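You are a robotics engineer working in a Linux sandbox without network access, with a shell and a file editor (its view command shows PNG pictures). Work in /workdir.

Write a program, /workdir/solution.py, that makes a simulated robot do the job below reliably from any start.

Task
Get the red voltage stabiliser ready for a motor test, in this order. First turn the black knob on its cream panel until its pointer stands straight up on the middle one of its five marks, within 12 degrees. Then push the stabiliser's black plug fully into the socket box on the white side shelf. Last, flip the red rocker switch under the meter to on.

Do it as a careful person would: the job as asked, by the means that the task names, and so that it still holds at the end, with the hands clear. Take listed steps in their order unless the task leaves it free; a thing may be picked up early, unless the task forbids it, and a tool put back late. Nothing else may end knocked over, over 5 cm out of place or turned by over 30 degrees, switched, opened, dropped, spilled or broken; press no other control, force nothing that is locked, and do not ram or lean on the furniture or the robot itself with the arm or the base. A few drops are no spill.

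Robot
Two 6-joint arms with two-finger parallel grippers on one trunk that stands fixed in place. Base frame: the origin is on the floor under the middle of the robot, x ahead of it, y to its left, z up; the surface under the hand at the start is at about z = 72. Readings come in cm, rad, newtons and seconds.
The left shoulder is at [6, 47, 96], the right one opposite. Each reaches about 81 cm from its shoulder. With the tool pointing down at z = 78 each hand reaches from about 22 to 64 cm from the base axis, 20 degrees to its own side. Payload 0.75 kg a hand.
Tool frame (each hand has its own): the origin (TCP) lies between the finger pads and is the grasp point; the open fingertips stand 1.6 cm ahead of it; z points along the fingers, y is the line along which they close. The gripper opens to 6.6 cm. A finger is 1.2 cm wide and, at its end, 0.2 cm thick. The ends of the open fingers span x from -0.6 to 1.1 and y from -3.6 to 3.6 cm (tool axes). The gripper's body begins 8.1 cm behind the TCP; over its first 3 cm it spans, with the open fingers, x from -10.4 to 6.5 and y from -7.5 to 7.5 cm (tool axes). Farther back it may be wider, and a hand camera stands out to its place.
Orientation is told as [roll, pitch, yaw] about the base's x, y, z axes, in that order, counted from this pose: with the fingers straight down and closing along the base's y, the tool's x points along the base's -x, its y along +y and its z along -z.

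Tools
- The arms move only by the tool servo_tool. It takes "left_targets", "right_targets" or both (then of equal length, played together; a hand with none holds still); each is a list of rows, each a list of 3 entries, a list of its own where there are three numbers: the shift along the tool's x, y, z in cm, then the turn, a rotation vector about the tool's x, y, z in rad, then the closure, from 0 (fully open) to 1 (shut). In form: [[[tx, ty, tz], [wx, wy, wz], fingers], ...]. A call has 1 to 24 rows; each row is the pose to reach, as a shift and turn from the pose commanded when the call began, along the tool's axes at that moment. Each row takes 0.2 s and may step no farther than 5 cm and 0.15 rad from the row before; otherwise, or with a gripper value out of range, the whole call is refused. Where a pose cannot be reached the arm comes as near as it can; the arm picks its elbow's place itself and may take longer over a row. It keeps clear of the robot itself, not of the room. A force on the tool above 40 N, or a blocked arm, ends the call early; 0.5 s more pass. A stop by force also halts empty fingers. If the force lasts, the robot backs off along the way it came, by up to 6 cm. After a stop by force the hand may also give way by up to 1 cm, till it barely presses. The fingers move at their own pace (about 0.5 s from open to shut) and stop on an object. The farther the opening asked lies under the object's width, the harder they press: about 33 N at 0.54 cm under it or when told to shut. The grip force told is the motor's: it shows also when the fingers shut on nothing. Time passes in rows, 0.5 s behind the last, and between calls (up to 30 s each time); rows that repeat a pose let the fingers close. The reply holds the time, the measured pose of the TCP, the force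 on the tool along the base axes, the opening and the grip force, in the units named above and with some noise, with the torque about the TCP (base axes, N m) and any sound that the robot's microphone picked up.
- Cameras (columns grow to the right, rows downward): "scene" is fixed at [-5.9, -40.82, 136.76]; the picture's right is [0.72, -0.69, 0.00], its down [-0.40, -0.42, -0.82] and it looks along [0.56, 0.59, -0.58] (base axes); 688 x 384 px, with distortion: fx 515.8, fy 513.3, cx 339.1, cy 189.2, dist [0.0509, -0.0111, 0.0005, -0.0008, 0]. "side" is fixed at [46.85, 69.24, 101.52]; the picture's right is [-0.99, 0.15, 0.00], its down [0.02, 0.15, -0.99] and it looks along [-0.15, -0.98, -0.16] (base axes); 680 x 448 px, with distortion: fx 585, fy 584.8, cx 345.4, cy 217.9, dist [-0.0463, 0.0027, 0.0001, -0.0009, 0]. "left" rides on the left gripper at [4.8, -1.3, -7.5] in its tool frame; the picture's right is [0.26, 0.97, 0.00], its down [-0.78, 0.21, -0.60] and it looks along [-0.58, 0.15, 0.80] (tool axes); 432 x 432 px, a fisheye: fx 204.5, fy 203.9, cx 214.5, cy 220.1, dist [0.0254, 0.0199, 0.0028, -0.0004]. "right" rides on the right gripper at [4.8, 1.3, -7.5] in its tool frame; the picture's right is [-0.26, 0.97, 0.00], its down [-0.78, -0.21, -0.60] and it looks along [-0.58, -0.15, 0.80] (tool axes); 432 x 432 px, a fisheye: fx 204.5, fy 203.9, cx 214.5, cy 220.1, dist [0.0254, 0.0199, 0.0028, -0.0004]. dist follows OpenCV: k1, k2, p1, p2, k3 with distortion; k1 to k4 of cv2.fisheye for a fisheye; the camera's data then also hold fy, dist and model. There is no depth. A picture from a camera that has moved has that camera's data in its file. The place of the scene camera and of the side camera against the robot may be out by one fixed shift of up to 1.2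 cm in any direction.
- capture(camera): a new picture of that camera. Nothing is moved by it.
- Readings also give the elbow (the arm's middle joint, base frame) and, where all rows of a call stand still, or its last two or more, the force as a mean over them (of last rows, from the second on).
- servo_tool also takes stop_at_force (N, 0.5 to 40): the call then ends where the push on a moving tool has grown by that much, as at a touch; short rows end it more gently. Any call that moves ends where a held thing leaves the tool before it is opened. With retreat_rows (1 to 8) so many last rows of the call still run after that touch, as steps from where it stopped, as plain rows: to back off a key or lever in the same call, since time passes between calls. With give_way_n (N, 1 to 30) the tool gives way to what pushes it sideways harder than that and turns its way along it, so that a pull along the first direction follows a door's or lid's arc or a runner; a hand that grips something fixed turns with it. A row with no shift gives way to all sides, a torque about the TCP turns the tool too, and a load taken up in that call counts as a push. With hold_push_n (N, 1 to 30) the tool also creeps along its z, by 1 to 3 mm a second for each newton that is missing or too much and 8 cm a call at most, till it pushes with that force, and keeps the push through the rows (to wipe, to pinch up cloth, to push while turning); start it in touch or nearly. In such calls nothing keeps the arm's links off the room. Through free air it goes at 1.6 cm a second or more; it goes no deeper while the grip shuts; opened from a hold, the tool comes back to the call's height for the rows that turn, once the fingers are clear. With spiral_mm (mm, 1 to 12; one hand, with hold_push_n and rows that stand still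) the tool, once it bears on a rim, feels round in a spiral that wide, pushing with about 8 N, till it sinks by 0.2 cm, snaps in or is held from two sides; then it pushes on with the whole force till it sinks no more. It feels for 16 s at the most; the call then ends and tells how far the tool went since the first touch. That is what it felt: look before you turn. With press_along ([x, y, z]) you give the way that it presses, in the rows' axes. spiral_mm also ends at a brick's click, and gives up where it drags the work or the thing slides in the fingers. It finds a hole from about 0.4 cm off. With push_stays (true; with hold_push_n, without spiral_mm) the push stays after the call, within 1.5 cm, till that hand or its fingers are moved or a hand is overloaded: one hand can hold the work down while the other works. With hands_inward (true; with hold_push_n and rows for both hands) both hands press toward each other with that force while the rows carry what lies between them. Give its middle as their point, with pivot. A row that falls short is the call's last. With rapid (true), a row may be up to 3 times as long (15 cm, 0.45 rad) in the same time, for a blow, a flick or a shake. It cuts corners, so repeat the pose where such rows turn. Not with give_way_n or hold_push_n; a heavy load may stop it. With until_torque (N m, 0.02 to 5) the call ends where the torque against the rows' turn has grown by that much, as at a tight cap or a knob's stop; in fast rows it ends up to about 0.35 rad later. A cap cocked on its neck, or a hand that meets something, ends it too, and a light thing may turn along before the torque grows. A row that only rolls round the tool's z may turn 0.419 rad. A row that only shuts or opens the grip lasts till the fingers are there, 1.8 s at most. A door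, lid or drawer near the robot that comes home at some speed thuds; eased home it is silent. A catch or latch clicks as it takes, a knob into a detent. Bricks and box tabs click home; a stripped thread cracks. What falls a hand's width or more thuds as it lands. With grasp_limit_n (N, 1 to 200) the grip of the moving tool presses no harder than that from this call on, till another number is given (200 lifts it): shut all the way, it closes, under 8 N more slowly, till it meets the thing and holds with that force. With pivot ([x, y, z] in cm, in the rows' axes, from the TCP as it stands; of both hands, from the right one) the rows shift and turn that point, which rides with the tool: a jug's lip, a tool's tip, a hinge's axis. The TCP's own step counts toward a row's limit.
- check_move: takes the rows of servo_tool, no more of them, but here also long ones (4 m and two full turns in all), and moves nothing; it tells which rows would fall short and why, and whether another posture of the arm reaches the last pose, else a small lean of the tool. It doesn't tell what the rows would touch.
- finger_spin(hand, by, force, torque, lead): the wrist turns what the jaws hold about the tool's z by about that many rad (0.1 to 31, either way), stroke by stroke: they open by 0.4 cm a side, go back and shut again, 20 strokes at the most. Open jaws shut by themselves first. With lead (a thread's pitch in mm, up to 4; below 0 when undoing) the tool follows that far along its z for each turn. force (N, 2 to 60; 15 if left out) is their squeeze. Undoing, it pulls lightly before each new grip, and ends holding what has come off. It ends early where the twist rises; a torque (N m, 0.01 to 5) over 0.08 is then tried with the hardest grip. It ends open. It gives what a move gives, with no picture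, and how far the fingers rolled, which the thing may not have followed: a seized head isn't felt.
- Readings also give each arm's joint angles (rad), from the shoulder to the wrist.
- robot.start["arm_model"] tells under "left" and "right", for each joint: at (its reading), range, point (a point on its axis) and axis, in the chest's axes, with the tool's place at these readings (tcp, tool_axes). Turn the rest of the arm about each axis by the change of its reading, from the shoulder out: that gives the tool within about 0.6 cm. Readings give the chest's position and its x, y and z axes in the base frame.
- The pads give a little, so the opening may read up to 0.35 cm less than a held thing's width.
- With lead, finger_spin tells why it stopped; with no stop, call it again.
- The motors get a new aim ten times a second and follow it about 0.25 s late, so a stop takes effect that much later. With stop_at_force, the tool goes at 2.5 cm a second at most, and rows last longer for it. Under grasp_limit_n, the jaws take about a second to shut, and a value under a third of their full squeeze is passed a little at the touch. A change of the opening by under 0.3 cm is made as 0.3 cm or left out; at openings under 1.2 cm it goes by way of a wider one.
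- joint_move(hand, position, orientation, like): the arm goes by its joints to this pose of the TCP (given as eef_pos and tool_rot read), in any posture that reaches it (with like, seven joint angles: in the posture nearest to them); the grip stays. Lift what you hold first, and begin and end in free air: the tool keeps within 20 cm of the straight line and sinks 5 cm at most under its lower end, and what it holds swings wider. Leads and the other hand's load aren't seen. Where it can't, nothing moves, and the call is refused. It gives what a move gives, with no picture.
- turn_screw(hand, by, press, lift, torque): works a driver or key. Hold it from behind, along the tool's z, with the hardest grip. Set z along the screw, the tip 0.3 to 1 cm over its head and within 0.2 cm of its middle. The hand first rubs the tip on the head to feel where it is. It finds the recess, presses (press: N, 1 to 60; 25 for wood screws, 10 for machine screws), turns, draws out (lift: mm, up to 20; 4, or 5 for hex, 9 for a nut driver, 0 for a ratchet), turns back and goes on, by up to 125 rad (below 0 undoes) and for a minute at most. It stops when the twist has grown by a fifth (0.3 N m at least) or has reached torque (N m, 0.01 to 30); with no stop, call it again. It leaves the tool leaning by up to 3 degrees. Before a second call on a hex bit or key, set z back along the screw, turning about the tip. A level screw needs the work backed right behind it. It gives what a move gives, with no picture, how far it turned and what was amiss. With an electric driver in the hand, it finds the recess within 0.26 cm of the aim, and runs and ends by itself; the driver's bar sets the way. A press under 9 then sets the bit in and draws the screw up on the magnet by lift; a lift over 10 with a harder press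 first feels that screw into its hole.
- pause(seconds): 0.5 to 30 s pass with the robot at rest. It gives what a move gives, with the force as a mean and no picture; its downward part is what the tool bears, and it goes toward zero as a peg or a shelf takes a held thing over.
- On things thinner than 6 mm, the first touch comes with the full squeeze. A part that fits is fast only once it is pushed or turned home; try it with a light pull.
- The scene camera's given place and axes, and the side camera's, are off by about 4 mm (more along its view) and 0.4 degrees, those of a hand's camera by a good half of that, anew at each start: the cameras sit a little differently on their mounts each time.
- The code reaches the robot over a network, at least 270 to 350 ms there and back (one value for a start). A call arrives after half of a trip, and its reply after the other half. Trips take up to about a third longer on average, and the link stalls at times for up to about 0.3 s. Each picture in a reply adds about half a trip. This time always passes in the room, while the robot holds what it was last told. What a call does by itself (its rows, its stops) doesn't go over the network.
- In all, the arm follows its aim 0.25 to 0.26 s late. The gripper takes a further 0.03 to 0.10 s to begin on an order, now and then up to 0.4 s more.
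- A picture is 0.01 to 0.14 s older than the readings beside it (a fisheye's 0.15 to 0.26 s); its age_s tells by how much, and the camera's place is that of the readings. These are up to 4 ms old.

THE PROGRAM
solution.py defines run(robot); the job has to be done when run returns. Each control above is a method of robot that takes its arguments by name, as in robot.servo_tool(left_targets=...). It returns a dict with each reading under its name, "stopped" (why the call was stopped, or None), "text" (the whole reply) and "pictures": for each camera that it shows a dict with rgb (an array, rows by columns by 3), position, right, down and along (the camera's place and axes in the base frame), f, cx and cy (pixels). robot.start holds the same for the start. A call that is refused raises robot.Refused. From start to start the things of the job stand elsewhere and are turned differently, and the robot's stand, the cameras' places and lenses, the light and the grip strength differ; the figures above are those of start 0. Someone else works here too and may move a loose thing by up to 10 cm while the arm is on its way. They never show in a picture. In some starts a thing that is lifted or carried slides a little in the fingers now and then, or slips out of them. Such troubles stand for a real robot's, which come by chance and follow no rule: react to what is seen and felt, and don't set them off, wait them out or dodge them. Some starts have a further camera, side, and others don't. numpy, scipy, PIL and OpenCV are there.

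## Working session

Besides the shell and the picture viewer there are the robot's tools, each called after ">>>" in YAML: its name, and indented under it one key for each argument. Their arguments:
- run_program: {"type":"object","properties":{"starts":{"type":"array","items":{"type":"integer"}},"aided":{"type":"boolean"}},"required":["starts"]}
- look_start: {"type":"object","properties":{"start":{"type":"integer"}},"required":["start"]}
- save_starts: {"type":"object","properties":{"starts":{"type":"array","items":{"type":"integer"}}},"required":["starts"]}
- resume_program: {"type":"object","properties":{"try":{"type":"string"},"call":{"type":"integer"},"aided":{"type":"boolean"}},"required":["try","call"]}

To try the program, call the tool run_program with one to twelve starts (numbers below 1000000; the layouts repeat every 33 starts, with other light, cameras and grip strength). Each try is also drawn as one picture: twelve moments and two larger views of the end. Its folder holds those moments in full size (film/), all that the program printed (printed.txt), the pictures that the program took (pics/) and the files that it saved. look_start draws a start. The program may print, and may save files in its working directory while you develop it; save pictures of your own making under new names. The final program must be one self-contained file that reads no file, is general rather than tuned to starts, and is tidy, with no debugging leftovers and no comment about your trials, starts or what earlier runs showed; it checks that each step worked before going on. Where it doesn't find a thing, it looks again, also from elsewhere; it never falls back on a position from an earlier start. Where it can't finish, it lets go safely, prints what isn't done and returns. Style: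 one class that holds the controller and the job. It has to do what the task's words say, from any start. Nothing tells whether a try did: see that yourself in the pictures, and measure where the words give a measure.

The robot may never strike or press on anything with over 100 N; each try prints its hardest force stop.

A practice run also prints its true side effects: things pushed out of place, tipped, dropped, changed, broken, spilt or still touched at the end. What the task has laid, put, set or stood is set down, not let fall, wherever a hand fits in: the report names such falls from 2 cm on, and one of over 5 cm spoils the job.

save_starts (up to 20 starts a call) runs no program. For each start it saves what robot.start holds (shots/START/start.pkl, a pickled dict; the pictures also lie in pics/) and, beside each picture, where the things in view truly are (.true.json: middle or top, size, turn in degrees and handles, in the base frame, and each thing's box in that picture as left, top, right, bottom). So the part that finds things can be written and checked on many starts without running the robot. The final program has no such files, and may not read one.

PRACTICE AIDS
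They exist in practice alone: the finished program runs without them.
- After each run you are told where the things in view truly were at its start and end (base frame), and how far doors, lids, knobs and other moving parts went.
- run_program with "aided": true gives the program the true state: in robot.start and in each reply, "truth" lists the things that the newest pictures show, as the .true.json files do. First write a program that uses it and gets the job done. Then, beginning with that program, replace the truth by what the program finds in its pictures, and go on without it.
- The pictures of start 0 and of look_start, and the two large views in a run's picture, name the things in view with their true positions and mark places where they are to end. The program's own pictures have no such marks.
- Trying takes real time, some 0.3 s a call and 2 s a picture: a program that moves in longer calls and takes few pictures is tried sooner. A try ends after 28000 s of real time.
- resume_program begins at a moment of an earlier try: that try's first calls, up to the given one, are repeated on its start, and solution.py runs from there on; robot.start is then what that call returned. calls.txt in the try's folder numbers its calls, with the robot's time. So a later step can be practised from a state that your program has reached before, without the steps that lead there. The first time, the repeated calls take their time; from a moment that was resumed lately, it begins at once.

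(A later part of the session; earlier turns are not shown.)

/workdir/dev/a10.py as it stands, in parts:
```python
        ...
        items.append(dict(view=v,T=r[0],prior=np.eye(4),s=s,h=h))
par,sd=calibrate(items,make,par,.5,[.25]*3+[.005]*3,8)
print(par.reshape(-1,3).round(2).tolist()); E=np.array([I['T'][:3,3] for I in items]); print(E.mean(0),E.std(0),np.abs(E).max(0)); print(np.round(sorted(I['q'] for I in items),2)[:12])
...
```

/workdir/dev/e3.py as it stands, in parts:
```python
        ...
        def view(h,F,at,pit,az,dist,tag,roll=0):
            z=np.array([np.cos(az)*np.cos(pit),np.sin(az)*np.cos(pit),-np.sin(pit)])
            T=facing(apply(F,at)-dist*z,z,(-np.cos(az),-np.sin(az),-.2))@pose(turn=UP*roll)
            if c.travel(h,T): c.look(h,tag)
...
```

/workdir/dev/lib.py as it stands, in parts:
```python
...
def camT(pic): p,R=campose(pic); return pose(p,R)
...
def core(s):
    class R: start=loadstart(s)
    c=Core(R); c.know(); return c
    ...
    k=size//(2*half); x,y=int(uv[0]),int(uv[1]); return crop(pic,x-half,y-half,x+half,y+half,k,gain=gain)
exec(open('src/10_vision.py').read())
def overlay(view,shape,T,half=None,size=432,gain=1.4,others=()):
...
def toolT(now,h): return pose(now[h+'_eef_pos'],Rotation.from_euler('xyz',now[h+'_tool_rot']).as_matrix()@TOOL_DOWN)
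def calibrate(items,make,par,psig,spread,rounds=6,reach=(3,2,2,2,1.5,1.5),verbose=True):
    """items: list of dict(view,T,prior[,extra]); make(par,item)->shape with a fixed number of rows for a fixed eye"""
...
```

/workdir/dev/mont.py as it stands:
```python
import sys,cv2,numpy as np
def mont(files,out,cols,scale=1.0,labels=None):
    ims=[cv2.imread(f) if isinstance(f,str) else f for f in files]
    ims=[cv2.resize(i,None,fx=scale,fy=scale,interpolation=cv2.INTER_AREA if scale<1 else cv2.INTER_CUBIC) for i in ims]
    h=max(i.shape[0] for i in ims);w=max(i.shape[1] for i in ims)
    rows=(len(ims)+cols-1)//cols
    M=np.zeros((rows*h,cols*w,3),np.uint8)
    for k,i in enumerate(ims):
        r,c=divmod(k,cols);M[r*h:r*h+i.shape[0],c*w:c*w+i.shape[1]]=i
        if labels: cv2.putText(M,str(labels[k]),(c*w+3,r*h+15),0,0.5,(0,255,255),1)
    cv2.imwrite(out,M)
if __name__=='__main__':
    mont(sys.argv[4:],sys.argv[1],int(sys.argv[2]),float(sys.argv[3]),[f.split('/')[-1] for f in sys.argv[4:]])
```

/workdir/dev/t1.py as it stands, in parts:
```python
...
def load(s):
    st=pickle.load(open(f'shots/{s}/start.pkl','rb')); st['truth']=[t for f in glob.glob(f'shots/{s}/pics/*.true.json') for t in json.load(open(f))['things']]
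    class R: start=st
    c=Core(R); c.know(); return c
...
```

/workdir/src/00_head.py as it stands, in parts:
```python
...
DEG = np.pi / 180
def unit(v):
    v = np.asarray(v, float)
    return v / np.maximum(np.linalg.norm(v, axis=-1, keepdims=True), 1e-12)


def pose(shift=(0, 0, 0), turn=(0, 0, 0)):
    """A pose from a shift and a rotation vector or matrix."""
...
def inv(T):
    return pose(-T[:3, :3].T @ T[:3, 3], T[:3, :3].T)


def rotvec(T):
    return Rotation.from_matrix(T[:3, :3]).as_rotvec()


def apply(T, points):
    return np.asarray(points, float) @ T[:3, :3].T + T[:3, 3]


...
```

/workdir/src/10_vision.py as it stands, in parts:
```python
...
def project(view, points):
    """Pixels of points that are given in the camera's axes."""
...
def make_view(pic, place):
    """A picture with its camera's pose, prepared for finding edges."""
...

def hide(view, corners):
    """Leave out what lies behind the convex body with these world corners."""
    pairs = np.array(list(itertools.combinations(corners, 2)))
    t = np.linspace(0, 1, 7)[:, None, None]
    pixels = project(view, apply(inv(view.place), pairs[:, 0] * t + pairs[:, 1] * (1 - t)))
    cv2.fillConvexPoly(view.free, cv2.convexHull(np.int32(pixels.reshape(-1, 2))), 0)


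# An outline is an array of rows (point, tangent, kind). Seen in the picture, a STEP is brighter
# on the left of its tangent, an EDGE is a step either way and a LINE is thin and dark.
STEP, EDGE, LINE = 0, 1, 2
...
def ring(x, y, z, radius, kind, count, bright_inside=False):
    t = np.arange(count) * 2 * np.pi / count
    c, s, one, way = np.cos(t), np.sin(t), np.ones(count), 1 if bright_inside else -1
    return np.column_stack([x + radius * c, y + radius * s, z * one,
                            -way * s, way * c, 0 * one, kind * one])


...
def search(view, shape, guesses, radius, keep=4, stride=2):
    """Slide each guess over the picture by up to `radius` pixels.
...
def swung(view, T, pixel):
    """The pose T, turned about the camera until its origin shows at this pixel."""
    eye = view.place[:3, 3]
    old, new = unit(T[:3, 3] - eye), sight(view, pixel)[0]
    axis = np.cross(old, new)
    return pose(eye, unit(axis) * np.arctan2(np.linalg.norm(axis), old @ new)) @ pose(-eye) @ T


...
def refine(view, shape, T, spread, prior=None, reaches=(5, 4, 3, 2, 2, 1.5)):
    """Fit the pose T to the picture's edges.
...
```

View /workdir/dev/m.png

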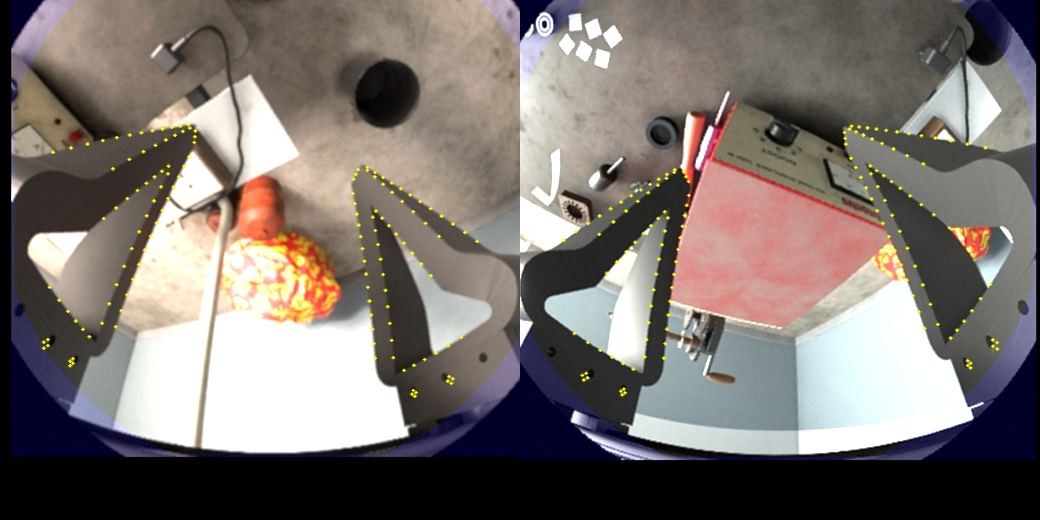

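```bash
cd /workdir; sed -i 's/^            rows+=\[np.r_\[Q\[c\]+.*$/            pass/; s/^par=np.array(\[(.9,3.3,1.6).*/par=np.array([[1.02, 3.16, 1.26], [0.1, 3.14, 1.21], [0.43, 3.32, -0.45], [-1.4, 3.8, -5.64], [-2.19, 3.76, -5.33], [2.0, 3.72, -3.93], [1.23, 3.69, -4.42], [2.06, 5.35, -3.77], [0.39, 3.86, -6.35], [-1.02, 3.99, -6.29], [0.95, 3.26, 1.53], [1.5, 3.86, -5.63]]); par=((par-[4.77,0,-7.45])*1.04+[4.77,0,-7.45]).ravel(); SG=np.full(36,.3); par[[1,4]]=3.3; par[[2,5,32]]=1.6; SG[[1,2,4,5,32]]=.002/; s/calibrate(items,make,par,.5,/calibrate(items,make,par,SG,/' dev/a10.py; python3 dev/a10.py | tail -5
cat > dev/a11.py <<'E'
exec(open('dev/lib.py').read())
def hide_fingers(v,T,opening):
    o=opening/2
    for s in(-1,1):
        hide(v,apply(T,[(x,s*(o+y),z) for x,y,z in ((-.3,-.1,1.75),(1.05,-.1,1.75),(1.05,.35,1.75),(-2.7,.5,-5.3),(-2.2,.5,-7.5),(2.1,.5,-3.8),(2.1,2.4,-3.6),(2.9,2.6,-5.6),(2.9,2.6,-7.5))]))
    v.free[385:]=0
def block(eye,x,y,w,h,top,kind,n):
    rows=[]
    for (a,b),(c,d),out in (((-1,-1),(-1,1),eye[0]<x-w/2),((-1,1),(1,1),eye[1]>y+h/2),((1,1),(1,-1),eye[0]>x+w/2),((1,-1),(-1,-1),eye[1]<y-h/2)):
        z=0 if out else top; A=np.array([x+a*w/2,y+b*h/2,z]);B=np.array([x+c*w/2,y+d*h/2,z])
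        rows+=[np.r_[A+(B-A)*(k+1)/(n+1),unit(B-A),kind] for k in range(n)]
    return np.array(rows)
def seg(A,B,kind,n):
    A=np.array(A,float);B=np.array(B,float); return np.array([np.r_[A+(B-A)*(k+.5)/n,unit(B-A),kind] for k in range(n)])
def stack(eye,x,y,discs,count):
    R=np.array([ring(x,y,z,r,STEP,count) for z,r in discs]); out=unit(R[0,:,:3]-[x,y,discs[0][0]])
    flat=eye+(R[...,:3]-eye)*(eye[2]/(eye[2]-R[...,2:3]))
    return R[(flat*out).sum(-1).argmax(0),np.arange(count)]
names='mx my mw mh mz iw ih iz sx sy sw sh sz lx ly lr lz kr kz kr2 kz2 left right top bottom'.split()
par=np.array([-5.5,11.25,6.9,5.8,.4,6.3,5.2,.4,-7.37,3.7,1.5,2.2,.8,-3.9,4.,.5,.2,1.95,.3,1.6,1.7,-10.5,10.5,16.9,.8])
def make(par,I):
    p=SimpleNamespace(**dict(zip(names,par)))
    def shape(eye):
        c=[(p.mx+a*p.iw/2,p.my+b*p.ih/2,p.iz) for a,b in((-1,-1),(1,-1),(1,1),(-1,1))]
        return np.vstack([block(eye,p.mx,p.my,p.mw,p.mh,p.mz,STEP,8),*[seg(c[i],c[(i+1)%4],STEP,8) for i in range(4)],block(eye,p.sx,p.sy,p.sw,p.sh,p.sz,STEP,3),
          ring(p.lx,p.ly,p.lz,p.lr,STEP,8),stack(eye,4.25,7.6,((0,p.kr),(p.kz,p.kr),(p.kz2,p.kr2)),24),
          seg((p.left,2,0),(p.left,16.5,0),EDGE,12),seg((p.right,1.5,0),(p.right,16.5,0),EDGE,12),seg((-10,p.top,0),(10,p.top,0),EDGE,14),seg((-8,p.bottom,0),(10,p.bottom,0),STEP,14)])
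    return shape
if __name__=='__main__':
  items=[]; sh=make(par,None)
  for run,s in (('005_start3',3),('005_start2',2)):
    c=core(s); L=pickle.load(open(f'runs/{run}/log.pkl','rb'))
    for i,l in enumerate(L):
        if l['tag']=='look' and l['what']=='panel':
            v=make_view(l['pic'],camT(l['pic'])); hide_fingers(v,toolT(l['now'],l['cam']),6.6); C=v.place
            G=[C@pose((0,0,d),(0,0,r*DEG))@inv(C)@c.panel for r in(-6,-3,0,3,6) for d in(-1,0,1)]
            r=max([refine(v,sh,swung(v,T,px),[2]*3+[.1]*3) for _,T,px in search(v,sh,G,30)],key=lambda r:r[1]); v.maps=None
            items.append(dict(view=v,T=r[0],prior=r[0],s=s,l=l,true=c.panel)); print(round(r[1],2),end=' ')
  SG=np.full(len(par),.3); SG[8:10]=.02
  par,sd=calibrate(items,make,par,SG,[2]*3+[.1]*3,6)
  print({n:(round(float(a),2),round(float(b),2)) for n,a,b in zip(names,par,sd)})
  for I in items:
    h=I['l']['cam']; T=toolT(I['l']['now'],h); Tt=I['true']@inv(I['T'])@T; E=inv(T)@Tt
    print(I['s'],h,'q %.2f'%I['q'],'dp',(Tt[:3,3]-T[:3,3]).round(2),'rot(tool)',(rotvec(E)/DEG).round(1),np.round(I['l']['now'][h+'_joint angles'],2))
  mont([overlay(I['view'],make(par,I),I['T'],size=440) for I in items[1:9:2]],'dev/m.png',4)
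E
python3 dev/a11.py
```

```text
7 quality [0.755 0.881] step 0.004
[[0.86, 3.3, 1.6], [-0.13, 3.3, 1.6], [0.22, 3.49, -0.15], [-1.71, 4.0, -5.58], [-2.53, 3.95, -5.22], [1.85, 3.92, -3.79], [1.05, 3.88, -4.3], [1.91, 5.63, -3.6], [0.21, 4.01, -6.31], [-1.25, 4.15, -6.24], [0.84, 3.55, 1.6], [1.37, 4.04, -5.59]]
[-0.00294131 -0.06304562  0.03812509] [0.20920745 0.16488237 0.26642901] [0.53217889 0.37698438 0.67290215]
[0.75 0.77 0.79 0.79 0.79 0.79 0.81 0.82 0.82 0.82 0.84 0.84]
[ 0.01441978 -0.0704615  -0.02114589] [-0.0203024  -0.05562974  0.09739606]
0.65 0.71 0.53 0.59 0.53 0.68 0.68 0.53 0.57 0.48 0.29 0.34 0.24 0.32 0.65 0.68 0.61 0.6 0.67 0 quality [0.23  0.554] step 0.102
1 quality [0.244 0.57 ] step 0.075
2 quality [0.227 0.582] step 0.027
3 quality [0.252 0.597] step 0.034
4 quality [0.253 0.609] step 0.027
5 quality [0.262 0.618] step 0.038
{'mx': (-5.35, 0.02), 'my': (11.19, 0.02), 'mw': (6.94, 0.03), 'mh': (5.73, 0.02), 'mz': (0.41, 0.03), 'iw': (6.34, 0.02), 'ih': (5.15, 0.02), 'iz': (0.4, 0.02), 'sx': (-7.37, 0.02), 'sy': (3.69, 0.02), 'sw': (1.38, 0.04), 'sh': (2.13, 0.04), 'sz': (0.8, 0.05), 'lx': (-3.83, 0.02), 'ly': (4.01, 0.03), 'lr': (0.54, 0.01), 'lz': (0.11, 0.04), 'kr': (1.92, 0.01), 'kz': (0.18, 0.19), 'kr2': (1.71, 0.03), 'kz2': (1.5, 0.06), 'left': (-10.45, 0.04), 'right': (10.51, 0.03), 'top': (17.0, 0.03), 'bottom': (0.74, 0.03)}
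3 right q 0.74 dp [0.28 1.21 1.08] rot(tool) [-2.9 -2.6  0.4] [ 1.1   0.85  0.    0.91 -0.76  1.59  1.86]
3 right q 0.82 dp [-0.09  2.14  0.84] rot(tool) [-2.6 -3.1 -0.9] [ 1.09  0.65  0.    1.52 -1.01  1.13  1.96]
3 right q 0.71 dp [0.46 1.56 0.97] rot(tool) [-3.8 -0.9 -0.1] [ 1.06  0.87  0.    1.3  -0.97  1.37  2.17]
3 right q 0.74 dp [0.04 1.84 0.88] rot(tool) [-2.8 -3.  -1.5] [ 1.03  0.78  0.    1.32 -0.92  1.05  1.77]
3 right q 0.56 dp [-0.3   1.59  1.  ] rot(tool) [-2.9 -2.8 -1.3] [ 1.01  1.    0.    1.04 -0.98  1.12  1.81]
3 right q 0.72 dp [0.13 1.31 0.44] rot(tool) [ 1.2 -2.5 -2.5] [ 0.8   0.45  0.    1.6  -0.15  0.85  0.53]
3 left q 0.76 dp [0.96 0.98 0.4 ] rot(tool) [ 1.7  0.1 -4.3] [ 1.04  0.65  0.    1.29 -0.52  0.51  0.71]
3 left q 0.54 dp [0.9  0.65 0.35] rot(tool) [ 0.  -0.4 -5.1] [ 0.9   0.89  0.    1.24 -0.83  0.21  0.95]
3 left q 0.70 dp [1.26 0.36 0.92] rot(tool) [ 0.1 -2.3 -4.4] [ 0.76  0.9   0.    1.05  0.7   0.61 -1.02]
2 right q 0.70 dp [-0.63  2.26  0.97] rot(tool) [-2.9 -2.1 -5.5] [ 1.04  0.55  0.    1.46 -0.9   0.84  1.48]
2 right q 0.30 dp [-0.63  0.95  0.25] rot(tool) [-9.4  0.1  1.3] [ 0.88  0.53  0.    1.74 -1.36  0.35  1.64]
2 right q 0.32 dp [-1.39  1.23 -0.33] rot(tool) [-4.4 -3.5 -6. ] [ 0.93  0.74  0.    1.58 -1.49  0.66  2.05]
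2 right q 0.26 dp [0.39 1.13 1.43] rot(tool) [-10.6   0.9  -0.3] [ 0.91  0.66  0.    1.54 -0.88  0.36  1.12]
2 right q 0.35 dp [-1.73  0.03  0.49] rot(tool) [-7.8 -2.3 -7. ] [ 0.96  0.85  0.    1.34 -1.23  0.42  1.56]
2 right q 0.69 dp [-0.22  0.79  0.21] rot(tool) [ 3.9 -1.1 -5.6] [ 0.68  0.7   0.    1.18  0.13  1.03 -0.51]
2 left q 0.75 dp [ 0.23  0.8  -0.35] rot(tool) [-1.   1.4 -0.3] [ 1.14  0.98  0.    0.67 -0.77  1.28  1.38]
2 left q 0.68 dp [ 0.99  1.19 -0.31] rot(tool) [-0.4  2.4 -1.4] [ 1.06  1.03  0.    0.94 -1.1   0.73  1.52]
2 left q 0.63 dp [ 0.42  0.71 -0.38] rot(tool) [-2.1  0.5 -1.2] [ 1.03  0.96  0.    1.2  -1.08  0.89  1.78]
2 left q 0.75 dp [ 0.49  1.19 -0.35] rot(tool) [-1.   0.7 -1.4] [ 0.9   0.72  0.    1.47 -0.86  0.35  1.1 ]
```

View /workdir/dev/m.png

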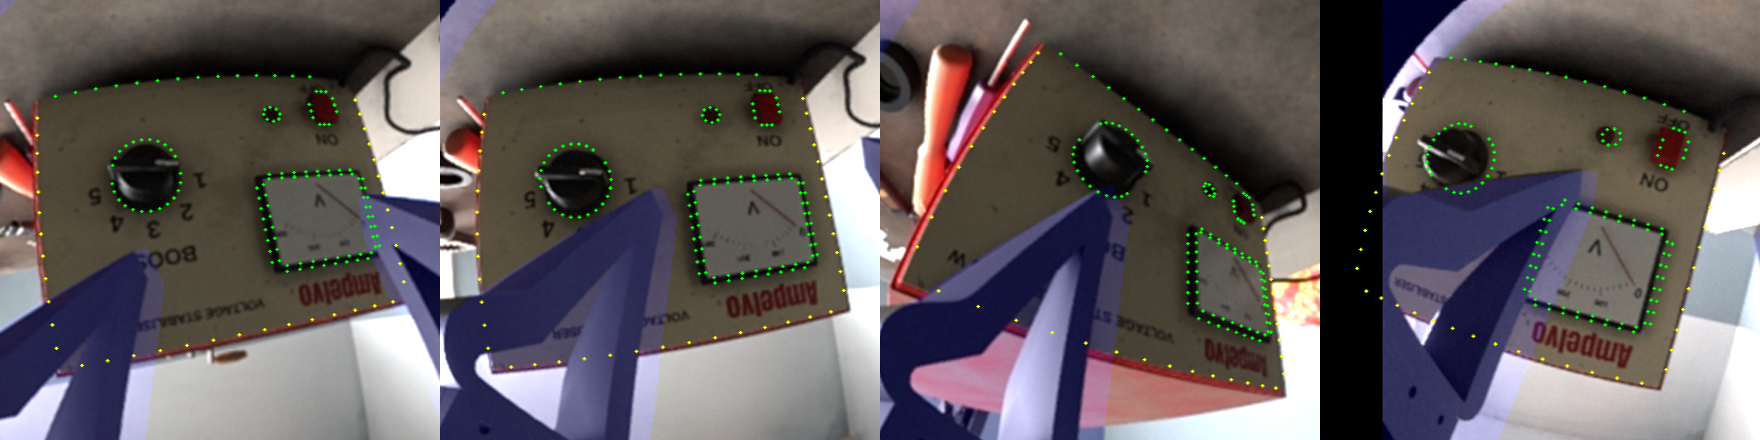

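```bash
cd /workdir; python3 - <<'E'
s=open('src/10_vision.py').read()
a=s.index('def hide('); b=s.index('# An outline is')
s=s[:a]+'''def hide(view, corners):
    """Leave out what lies behind the polygon with these world corners."""
    t = np.linspace(0, 1, 9)[:, None]
    border = np.vstack([a + t * (b - a) for a, b in zip(corners, np.roll(corners, -1, 0))])
    cv2.fillPoly(view.free, [np.int32(np.round(project(view, apply(inv(view.place), border))))], 0)


'''+s[b:]
s+='''
def locate(view, shape, guess, spread, radius, tries=60):
    """Find a shape near a guessed pose: gives the pose, its fit and the share of it in view."""
    random = np.random.default_rng(0)
    best = refine(view, shape, guess, spread)
    centre = guess
    for scale in (1, 0.5, 0.25):
        draws = scale * np.asarray(spread) * random.uniform(-1.3, 1.3, (tries, 6))
        origin = project(view, apply(inv(view.place), centre[:3, 3]))
        guesses = [swung(view, centre @ pose(d[:3], d[3:]), origin) for d in draws]
        for _, T, pixel in search(view, shape, guesses, max(4, int(radius * scale ** 2)), 4):
            fit = refine(view, shape, swung(view, T, pixel), spread, guess)
            best = max(best, fit, key=lambda f: f[1] * min(f[2] + 0.4, 1))
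        centre = best[0]
    return best

'''
open('src/10_vision.py','w').write(s)
s=open('dev/a11.py').read()
a=s.index("        hide(v,apply"); b=s.index("    v.free[385")
s=s[:a]+'''        hide(v,apply(T,[(x,s*(o+y),z) for x,y,z in ((1.1,.3,1.75),(1.0,-.12,1.75),(-.3,-.12,1.75),(-2.8,.5,-5.2),(-2.2,.5,-8),(2.9,.5,-8),(3.1,2.4,-5.4),(2.1,2.4,-3.6))]))
'''+s[b:]
s=s.replace("r=max([refine(v,sh,swung(v,T,px),[2]*3+[.1]*3) for _,T,px in search(v,sh,G,30)],key=lambda r:r[1]); v.maps=None","r=locate(v,sh,c.panel,[2]*3+[.08]*3,60); v.maps=None")
s=s.replace("par=np.array([-5.5,11.25,6.9,5.8,.4,6.3,5.2,.4,-7.37,3.7,1.5,2.2,.8,-3.9,4.,.5,.2,1.95,.3,1.6,1.7,-10.5,10.5,16.9,.8])","par=np.array([-5.35,11.2,6.95,5.75,.4,6.3,5.15,.4,-7.37,3.7,1.4,2.15,.8,-3.83,4.,.54,.1,1.92,.3,1.7,1.5,-10.5,10.5,17,.75])")
s=s.replace("for I in items[1:9:2]","for I in [items[k] for k in (4,7,10,12)]").replace("[2]*3+[.1]*3,6)","[2]*3+[.1]*3,8,verbose=False)")
open('dev/a11.py','w').write(s)
E
time python3 dev/a11.py
```

```text
0.77 0.83 0.73 0.77 0.67 0.71 0.79 0.61 0.68 0.77 0.76 0.73 0.74 0.7 0.69 0.78 0.75 0.79 0.77 {'mx': (-5.26, 0.02), 'my': (11.11, 0.01), 'mw': (6.86, 0.02), 'mh': (5.69, 0.02), 'mz': (0.41, 0.03), 'iw': (6.28, 0.02), 'ih': (5.11, 0.01), 'iz': (0.39, 0.02), 'sx': (-7.37, 0.02), 'sy': (3.69, 0.02), 'sw': (1.42, 0.02), 'sh': (2.06, 0.03), 'sz': (0.6, 0.04), 'lx': (-3.76, 0.02), 'ly': (3.99, 0.02), 'lr': (0.54, 0.01), 'lz': (0.09, 0.03), 'kr': (1.87, 0.01), 'kz': (0.22, 0.25), 'kr2': (1.78, 0.03), 'kz2': (1.45, 0.05), 'left': (-10.49, 0.03), 'right': (10.43, 0.02), 'top': (16.93, 0.02), 'bottom': (0.73, 0.02)}
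3 right q 0.81 dp [0.44 0.91 1.  ] rot(tool) [-3.2 -2.1  0.1] [ 1.1   0.85  0.    0.91 -0.76  1.59  1.86]
3 right q 0.83 dp [-0.01  1.97  0.79] rot(tool) [-3.  -2.9 -1.1] [ 1.09  0.65  0.    1.52 -1.01  1.13  1.96]
3 right q 0.74 dp [0.24 1.6  0.82] rot(tool) [-4.  -2.  -0.2] [ 1.06  0.87  0.    1.3  -0.97  1.37  2.17]
3 right q 0.82 dp [0.15 1.82 0.8 ] rot(tool) [-2.2 -2.8 -1.3] [ 1.03  0.78  0.    1.32 -0.92  1.05  1.77]
3 right q 0.74 dp [-0.04  1.73  0.87] rot(tool) [-2.8 -3.2 -1.3] [ 1.01  1.    0.    1.04 -0.98  1.12  1.81]
3 right q 0.74 dp [0.29 1.28 0.25] rot(tool) [ 1.1 -2.4 -2.4] [ 0.8   0.45  0.    1.6  -0.15  0.85  0.53]
3 left q 0.80 dp [1.05 0.65 0.29] rot(tool) [ 1.1  0.4 -4.5] [ 1.04  0.65  0.    1.29 -0.52  0.51  0.71]
3 left q 0.72 dp [1.16 0.77 0.29] rot(tool) [-0.2 -0.4 -5. ] [ 0.9   0.89  0.    1.24 -0.83  0.21  0.95]
3 left q 0.71 dp [1.2  0.33 0.79] rot(tool) [-0.1 -2.6 -4.3] [ 0.76  0.9   0.    1.05  0.7   0.61 -1.02]
2 right q 0.81 dp [-0.85  2.14  0.8 ] rot(tool) [-3.  -2.9 -5.4] [ 1.04  0.55  0.    1.46 -0.9   0.84  1.48]
2 right q 0.83 dp [-1.81  2.22  0.26] rot(tool) [-3.5 -1.3 -6.4] [ 0.88  0.53  0.    1.74 -1.36  0.35  1.64]
2 right q 0.80 dp [-1.53  2.44  0.21] rot(tool) [-4.4 -1.1 -5.8] [ 0.93  0.74  0.    1.58 -1.49  0.66  2.05]
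2 right q 0.80 dp [-1.49  2.07  0.48] rot(tool) [-2.7 -2.5 -6.8] [ 0.91  0.66  0.    1.54 -0.88  0.36  1.12]
2 right q 0.78 dp [-1.92  2.22  0.28] rot(tool) [-3.7 -2.1 -6.6] [ 0.96  0.85  0.    1.34 -1.23  0.42  1.56]
2 right q 0.73 dp [-0.09  0.89  0.06] rot(tool) [ 3.8 -1.  -5.5] [ 0.68  0.7   0.    1.18  0.13  1.03 -0.51]
2 left q 0.84 dp [ 0.55  0.81 -0.5 ] rot(tool) [-1.   1.7 -0.4] [ 1.14  0.98  0.    0.67 -0.77  1.28  1.38]
2 left q 0.77 dp [ 0.8   1.05 -0.47] rot(tool) [-1.1  1.2 -1.1] [ 1.06  1.03  0.    0.94 -1.1   0.73  1.52]
2 left q 0.86 dp [ 0.52  1.07 -0.41] rot(tool) [-1.4  0.8 -0.9] [ 1.03  0.96  0.    1.2  -1.08  0.89  1.78]
2 left q 0.86 dp [ 0.66  1.06 -0.42] rot(tool) [-0.7  1.  -1.5] [ 0.9   0.72  0.    1.47 -0.86  0.35  1.1 ]
real	0m34.327s
user	0m33.995s
sys	0m0.508s
```

View /workdir/dev/m.png

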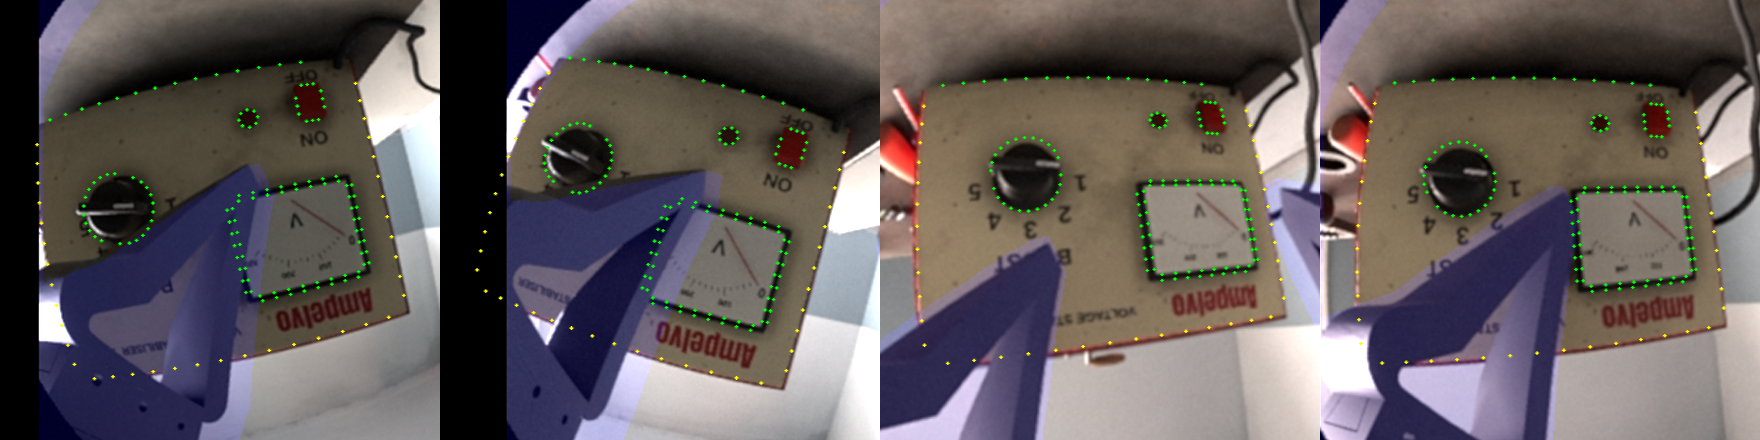

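```bash
cd /workdir && ls -R . | head -80 && cat src/00_head.py src/10_vision.py
```

```text
.:
dev
pics
runs
shots
solution.py
src
start0

./dev:
a10.py
a11.py
a2.py
a3.py
a4.py
a5.py
a6.py
a7.py
a8.py
a9.py
base.py
cam.py
core0.py
e1.py
e2.py
e3.py
kin.py
lib.py
m.png
m2.png
mont.py
plot.py
summ.py
t1.py

./pics:

./runs:
003_start0
004_start0
005_start2
005_start3

./runs/003_start0:
calls.txt
film
film.png
log.pkl
pics
printed.txt
solution.py

./runs/003_start0/film:
00_0s.png
01_6s.png
02_6s.png
03_13s.png
04_13s.png
05_19s.png
06_19s.png
07_25s.png
08_25s.png
09_28s.png
10_28s.png
11_29s.png

./runs/003_start0/pics:
000_left.json
000_left.png
000_right.json
000_right.png
000_scene.json
000_scene.png
000_side.json
000_side.png
002_left.json
002_left.png
005_left.json
005_left.png
"""Set the stabiliser's knob, plug the stabiliser in and switch it on.

Lengths are in cm and angles in rad. A pose is a 4 x 4 matrix; world poses are in the base frame.
"""
import itertools
from types import SimpleNamespace

import cv2
import numpy as np
from scipy.spatial.transform import Rotation

UP = np.array([0.0, 0.0, 1.0])
HANDS = ("left", "right")
TOOL_DOWN = np.diag([-1.0, 1.0, -1.0])
DEG = np.pi / 180


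def unit(v):
    v = np.asarray(v, float)
    return v / np.maximum(np.linalg.norm(v, axis=-1, keepdims=True), 1e-12)


def pose(shift=(0, 0, 0), turn=(0, 0, 0)):
    """A pose from a shift and a rotation vector or matrix."""
    turn = np.asarray(turn, float)
    T = np.eye(4)
    T[:3, :3] = turn if turn.ndim == 2 else cv2.Rodrigues(turn)[0]
    T[:3, 3] = shift
    return T


def inv(T):
    return pose(-T[:3, :3].T @ T[:3, 3], T[:3, :3].T)


def rotvec(T):
    return Rotation.from_matrix(T[:3, :3]).as_rotvec()


def apply(T, points):
    return np.asarray(points, float) @ T[:3, :3].T + T[:3, 3]


def facing(place, z, x):
    """The pose at `place` with this z axis and its x axis as near to `x` as can be."""
    z = unit(z)
    x = unit(np.asarray(x, float) - z * np.dot(x, z))
    return pose(place, np.column_stack([x, np.cross(z, x), z]))


def blend(A, B, t):
    step = inv(A) @ B
    return A @ pose(t * step[:3, 3], t * rotvec(step))


def gap(A, B):
    """Distance and angle between two poses."""
    return np.linalg.norm(A[:3, 3] - B[:3, 3]), np.linalg.norm(rotvec(inv(A) @ B))


def box_distance(points, T, low, high):
    local = apply(inv(T), points)
    out = np.maximum(np.asarray(low) - local, local - np.asarray(high))
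    return np.linalg.norm(np.maximum(out, 0), axis=-1) + np.minimum(out.max(-1), 0)


# ---------------------------------------------------------------------------- pictures

def project(view, points):
    """Pixels of points that are given in the camera's axes."""
    pic = view.pic
    d = pic.get("dist", np.zeros(5))
    x, y, z = np.moveaxis(points, -1, 0)
    if pic.get("model") == "fisheye":
        r = np.maximum(np.hypot(x, y), 1e-9)
        t = np.arctan2(r, z)
        s = t * t
        k = t * (1 + s * (d[0] + s * (d[1] + s * (d[2] + s * d[3])))) / r
        u, v = x * k, y * k
    else:
        x, y = x / np.maximum(z, 1e-3), y / np.maximum(z, 1e-3)
        s = np.minimum(x * x + y * y, 1.5)
        k = 1 + s * (d[0] + s * (d[1] + s * d[4]))
        u = x * k + 2 * d[2] * x * y + d[3] * (s + 2 * x * x)
        v = y * k + d[2] * (s + 2 * y * y) + 2 * d[3] * x * y
    pixels = np.stack([pic["f"] * u + pic["cx"], pic.get("fy", pic["f"]) * v + pic["cy"]], -1)
    return np.clip(pixels, -3000, 3000)


def sight(view, pixels):
    """World directions of pixels."""
    pic = view.pic
    flat = (np.reshape(pixels, (-1, 2)) - (pic["cx"], pic["cy"])) / (pic["f"], pic.get("fy", pic["f"]))
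    r = np.maximum(np.linalg.norm(flat, axis=1, keepdims=True), 1e-9)
    t = np.linspace(0, 1.5 if pic.get("model") == "fisheye" else 0.85, 200)
    radius = project(view, np.column_stack([np.sin(t), 0 * t, np.cos(t)]))[:, 0] - pic["cx"]
    t = np.interp(r, radius / pic["f"], t)
    return np.hstack([flat / r * np.sin(t), np.cos(t)]) @ view.place[:3, :3].T


def on_level(view, pixels, height):
    """World points at this height that the pixels show (far away for rays that miss it)."""
    rays, eye = sight(view, pixels), view.place[:3, 3]
    return eye + rays * ((height - eye[2]) / np.minimum(rays[:, 2:], -1e-3))


def sample(image, pixels):
    flat = np.asarray(pixels, np.float32).reshape(-1, pixels.shape[-2], 2)
    values = cv2.remap(image, flat, None, cv2.INTER_LINEAR, borderMode=cv2.BORDER_CONSTANT)
    return values.reshape(pixels.shape[:-1] + image.shape[2:])


def make_view(pic, place):
    """A picture with its camera's pose, prepared for finding edges."""
    rgb = np.asarray(pic["rgb"], np.float32)
    view = SimpleNamespace(pic=pic, place=place, rgb=rgb, maps=None)
    view.light = cv2.GaussianBlur(np.sqrt(rgb @ np.float32([0.2, 0.6, 0.2]) + 4), (0, 0), 0.7)
    soft = cv2.GaussianBlur(rgb, (0, 0), 1.3)
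    view.tint = np.sqrt(soft[..., 0] + 4) - np.sqrt(soft[..., 2] + 4)
    view.free = np.zeros(rgb.shape[:2], np.float32)
    view.free[3:-3, 3:-3] = 1
    if pic.get("model") == "fisheye":
        rows, columns = np.indices(view.free.shape)
        view.free *= np.hypot(columns - pic["cx"], rows - pic["cy"]) < 1.1 * pic["f"]
    return view


def hide(view, corners):
    """Leave out what lies behind the polygon with these world corners."""
    t = np.linspace(0, 1, 9)[:, None]
    border = np.vstack([a + t * (b - a) for a, b in zip(corners, np.roll(corners, -1, 0))])
    cv2.fillPoly(view.free, [np.int32(np.round(project(view, apply(inv(view.place), border))))], 0)


# An outline is an array of rows (point, tangent, kind). Seen in the picture, a STEP is brighter
# on the left of its tangent, an EDGE is a step either way and a LINE is thin and dark.
STEP, EDGE, LINE = 0, 1, 2


def path(corners, kind, spacing=0.5, closed=False):
    corners = np.asarray(corners, float)
    rows = []
    for a, b in zip(corners, np.roll(corners, -1, 0) if closed else corners[1:]):
        n = max(1, round(np.linalg.norm(b - a) / spacing))
        rows += [np.r_[a + (b - a) * (i + 0.5) / n, unit(b - a), kind] for i in range(n)]
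    return np.array(rows)


def ring(x, y, z, radius, kind, count, bright_inside=False):
    t = np.arange(count) * 2 * np.pi / count
    c, s, one, way = np.cos(t), np.sin(t), np.ones(count), 1 if bright_inside else -1
    return np.column_stack([x + radius * c, y + radius * s, z * one,
                            -way * s, way * c, 0 * one, kind * one])


def frame(x, y, z, width, height, kind, spacing=0.5, bright_inside=False):
    turns = [(-1, -1), (1, -1), (1, 1), (-1, 1)][::1 if bright_inside else -1]
    return path([(x + a * width / 2, y + b * height / 2, z) for a, b in turns], kind, spacing, True)


def drawn(view, shape, T):
    """The outline of `shape` at the world pose T, with its pixels and their normals."""
    seen = inv(view.place) @ T
    outline = shape(inv(seen)[:3, 3])
    points = apply(seen, outline[:, :3])
    pixels = project(view, points)
    along = unit(project(view, points + 0.01 * outline[:, 3:6] @ seen[:3, :3].T) - pixels)
    return outline, pixels, np.column_stack([along[:, 1], -along[:, 0]])


def edge_maps(view, pad):
    """How well each pixel answers to each kind of edge in each of 16 directions."""
    if view.maps is None:
        slopes = [[cv2.Sobel(image, cv2.CV_32F, dx, 1 - dx, scale=1 / 8) for dx in (1, 0)]
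                  for image in (cv2.GaussianBlur(view.light, (0, 0), 0.7), 2 * view.tint)]
        total = sum(gx * gx + gy * gy for gx, gy in slopes) + 0.012
        maps = np.zeros((2, 16) + view.free.shape, np.float32)
        for k in range(16):
            c, s = np.cos(k * np.pi / 8), np.sin(k * np.pi / 8)
            light, tint = [np.float32(gx * c + gy * s) for gx, gy in slopes]
            either = ((light * light + tint * tint) / total) ** 2
            for kind, answer in ((STEP, either * (light > 0)), (EDGE, either)):
                answer = cv2.blur(cv2.dilate(answer, np.ones((3, 3))), (3, 3))
                maps[kind, k] = np.where(view.free > 0, answer, 0.15)
        view.maps = np.pad(maps, ((0, 0), (0, 0), (pad, pad), (pad, pad)), constant_values=0.15)
    return view.maps


def search(view, shape, guesses, radius, keep=4, stride=2):
    """Slide each guess over the picture by up to `radius` pixels.

    Gives the best few as (score, guess, the pixel to which the guess's origin has slid).
    """
    pad = 128
    maps = edge_maps(view, pad)
    windows = np.lib.stride_tricks.sliding_window_view(maps, (2 * radius + 1,) * 2, (2, 3))
    found = []
    for T in guesses:
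        outline, pixels, normals = drawn(view, shape, T)
        corner = np.clip(np.int32(np.round(pixels)) + pad - radius, 0,
                         np.array(windows.shape[3:1:-1]) - 1)
        way = np.int32(np.round(np.arctan2(normals[:, 1], normals[:, 0]) * 8 / np.pi)) % 16
        kind = np.minimum(np.int32(outline[:, 6]), EDGE)
        score = windows[kind, way, corner[:, 1], corner[:, 0], ::stride, ::stride].mean(0)
        row, column = np.unravel_index(score.argmax(), score.shape)
        origin = project(view, apply(inv(view.place), T[:3, 3]))
        found.append((score.max(), T, origin + np.array([column, row]) * stride - radius))
    return sorted(found, key=lambda item: -item[0])[:keep]


def swung(view, T, pixel):
    """The pose T, turned about the camera until its origin shows at this pixel."""
    eye = view.place[:3, 3]
    old, new = unit(T[:3, 3] - eye), sight(view, pixel)[0]
    axis = np.cross(old, new)
    return pose(eye, unit(axis) * np.arctan2(np.linalg.norm(axis), old @ new)) @ pose(-eye) @ T


def nearest_edges(view, kinds, pixels, normals, reach):
    """For each outline point, the way along its normal to a fitting edge, and its strength."""
    steps = np.arange(-2 * reach - 4, 2 * reach + 5) / 2
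    grid = pixels[:, None] + steps[:, None] * normals[:, None]
    side = 0.7 * normals[:, None, ::-1] * (1, -1)
    light, tint = [sum(sample(image, grid + k * side) for k in (-1, 0, 1)) / 3
                   for image in (view.light, view.tint)]
    rise, change = [image[:, 4:-2] - image[:, 2:-4] for image in (light, tint)]
    dip = 0.8 * (np.minimum(light[:, 6:], light[:, :-6]) - light[:, 3:-3])
    answer = np.choose(np.int32(kinds)[:, None], [rise, np.hypot(rise, 2 * change), dip])
    answer = np.maximum(answer, 0) * (sample(view.free, grid[:, 3:-3]) > 0.99)
    before, middle, after = answer[:, :-2], answer[:, 1:-1], answer[:, 2:]
    strength = middle ** 2 / (middle ** 2 + 0.012) * ((middle >= before) & (middle > after))
    steps = steps[4:-4]
    best = (strength * middle ** 0.25 * np.exp(-0.7 * (steps / reach) ** 2)).argmax(1)
    a, b, c, strength = [v[np.arange(len(best)), best] for v in (before, middle, after, strength)]
    return steps[best] + np.clip(0.25 * (c - a) / np.maximum(2 * b - a - c, 1e-6), -0.3, 0.3), strength


def refine(view, shape, T, spread, prior=None, reaches=(5, 4, 3, 2, 2, 1.5)):
    """Fit the pose T to the picture's edges.

    `spread` tells how far it may stray from `prior`, in shifts and turns along the prior's axes.
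    Gives the pose, the share of the visible outline that lies on edges and the share in view.
    """
    prior = T if prior is None else prior
    stiffness = np.diag(1 / np.square(spread))
    back = inv(view.place)
    for reach in reaches:
        outline, pixels, normals = drawn(view, shape, T)
        way, strength = nearest_edges(view, outline[:, 6], pixels, normals, reach)
        goal = pixels + way[:, None] * normals
        slopes = np.column_stack([
            ((project(view, apply(back @ T @ pose(d[:3], d[3:]), outline[:, :3])) - pixels)
             * normals).sum(1) for d in 1e-4 * np.eye(6)]) / 1e-4
        for _ in range(3):
            miss = ((goal - project(view, apply(back @ T, outline[:, :3]))) * normals).sum(1)
            weight = 2 * strength / (1 + (miss / (0.35 * reach)) ** 2) ** 2
            off = inv(prior) @ T
            step = np.linalg.solve((slopes.T * weight) @ slopes + stiffness,
                                   (slopes.T * weight) @ miss - stiffness @ np.r_[off[:3, 3], rotvec(off)])
            T = T @ pose(step[:3], step[3:])
    free = sample(view.free, pixels) > 0.99
    return T, (strength * np.exp(-(miss / 1.0) ** 2))[free].sum() / max(free.sum(), 1), free.mean()


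def locate(view, shape, guess, spread, radius, tries=60):
    """Find a shape near a guessed pose: gives the pose, its fit and the share of it in view."""
    random = np.random.default_rng(0)
    best = refine(view, shape, guess, spread)
    centre = guess
    for scale in (1, 0.5, 0.25):
        draws = scale * np.asarray(spread) * random.uniform(-1.3, 1.3, (tries, 6))
        origin = project(view, apply(inv(view.place), centre[:3, 3]))
        guesses = [swung(view, centre @ pose(d[:3], d[3:]), origin) for d in draws]
        for _, T, pixel in search(view, shape, guesses, max(4, int(radius * scale ** 2)), 4):
            fit = refine(view, shape, swung(view, T, pixel), spread, guess)
            best = max(best, fit, key=lambda f: f[1] * min(f[2] + 0.4, 1))
        centre = best[0]
    return best
```

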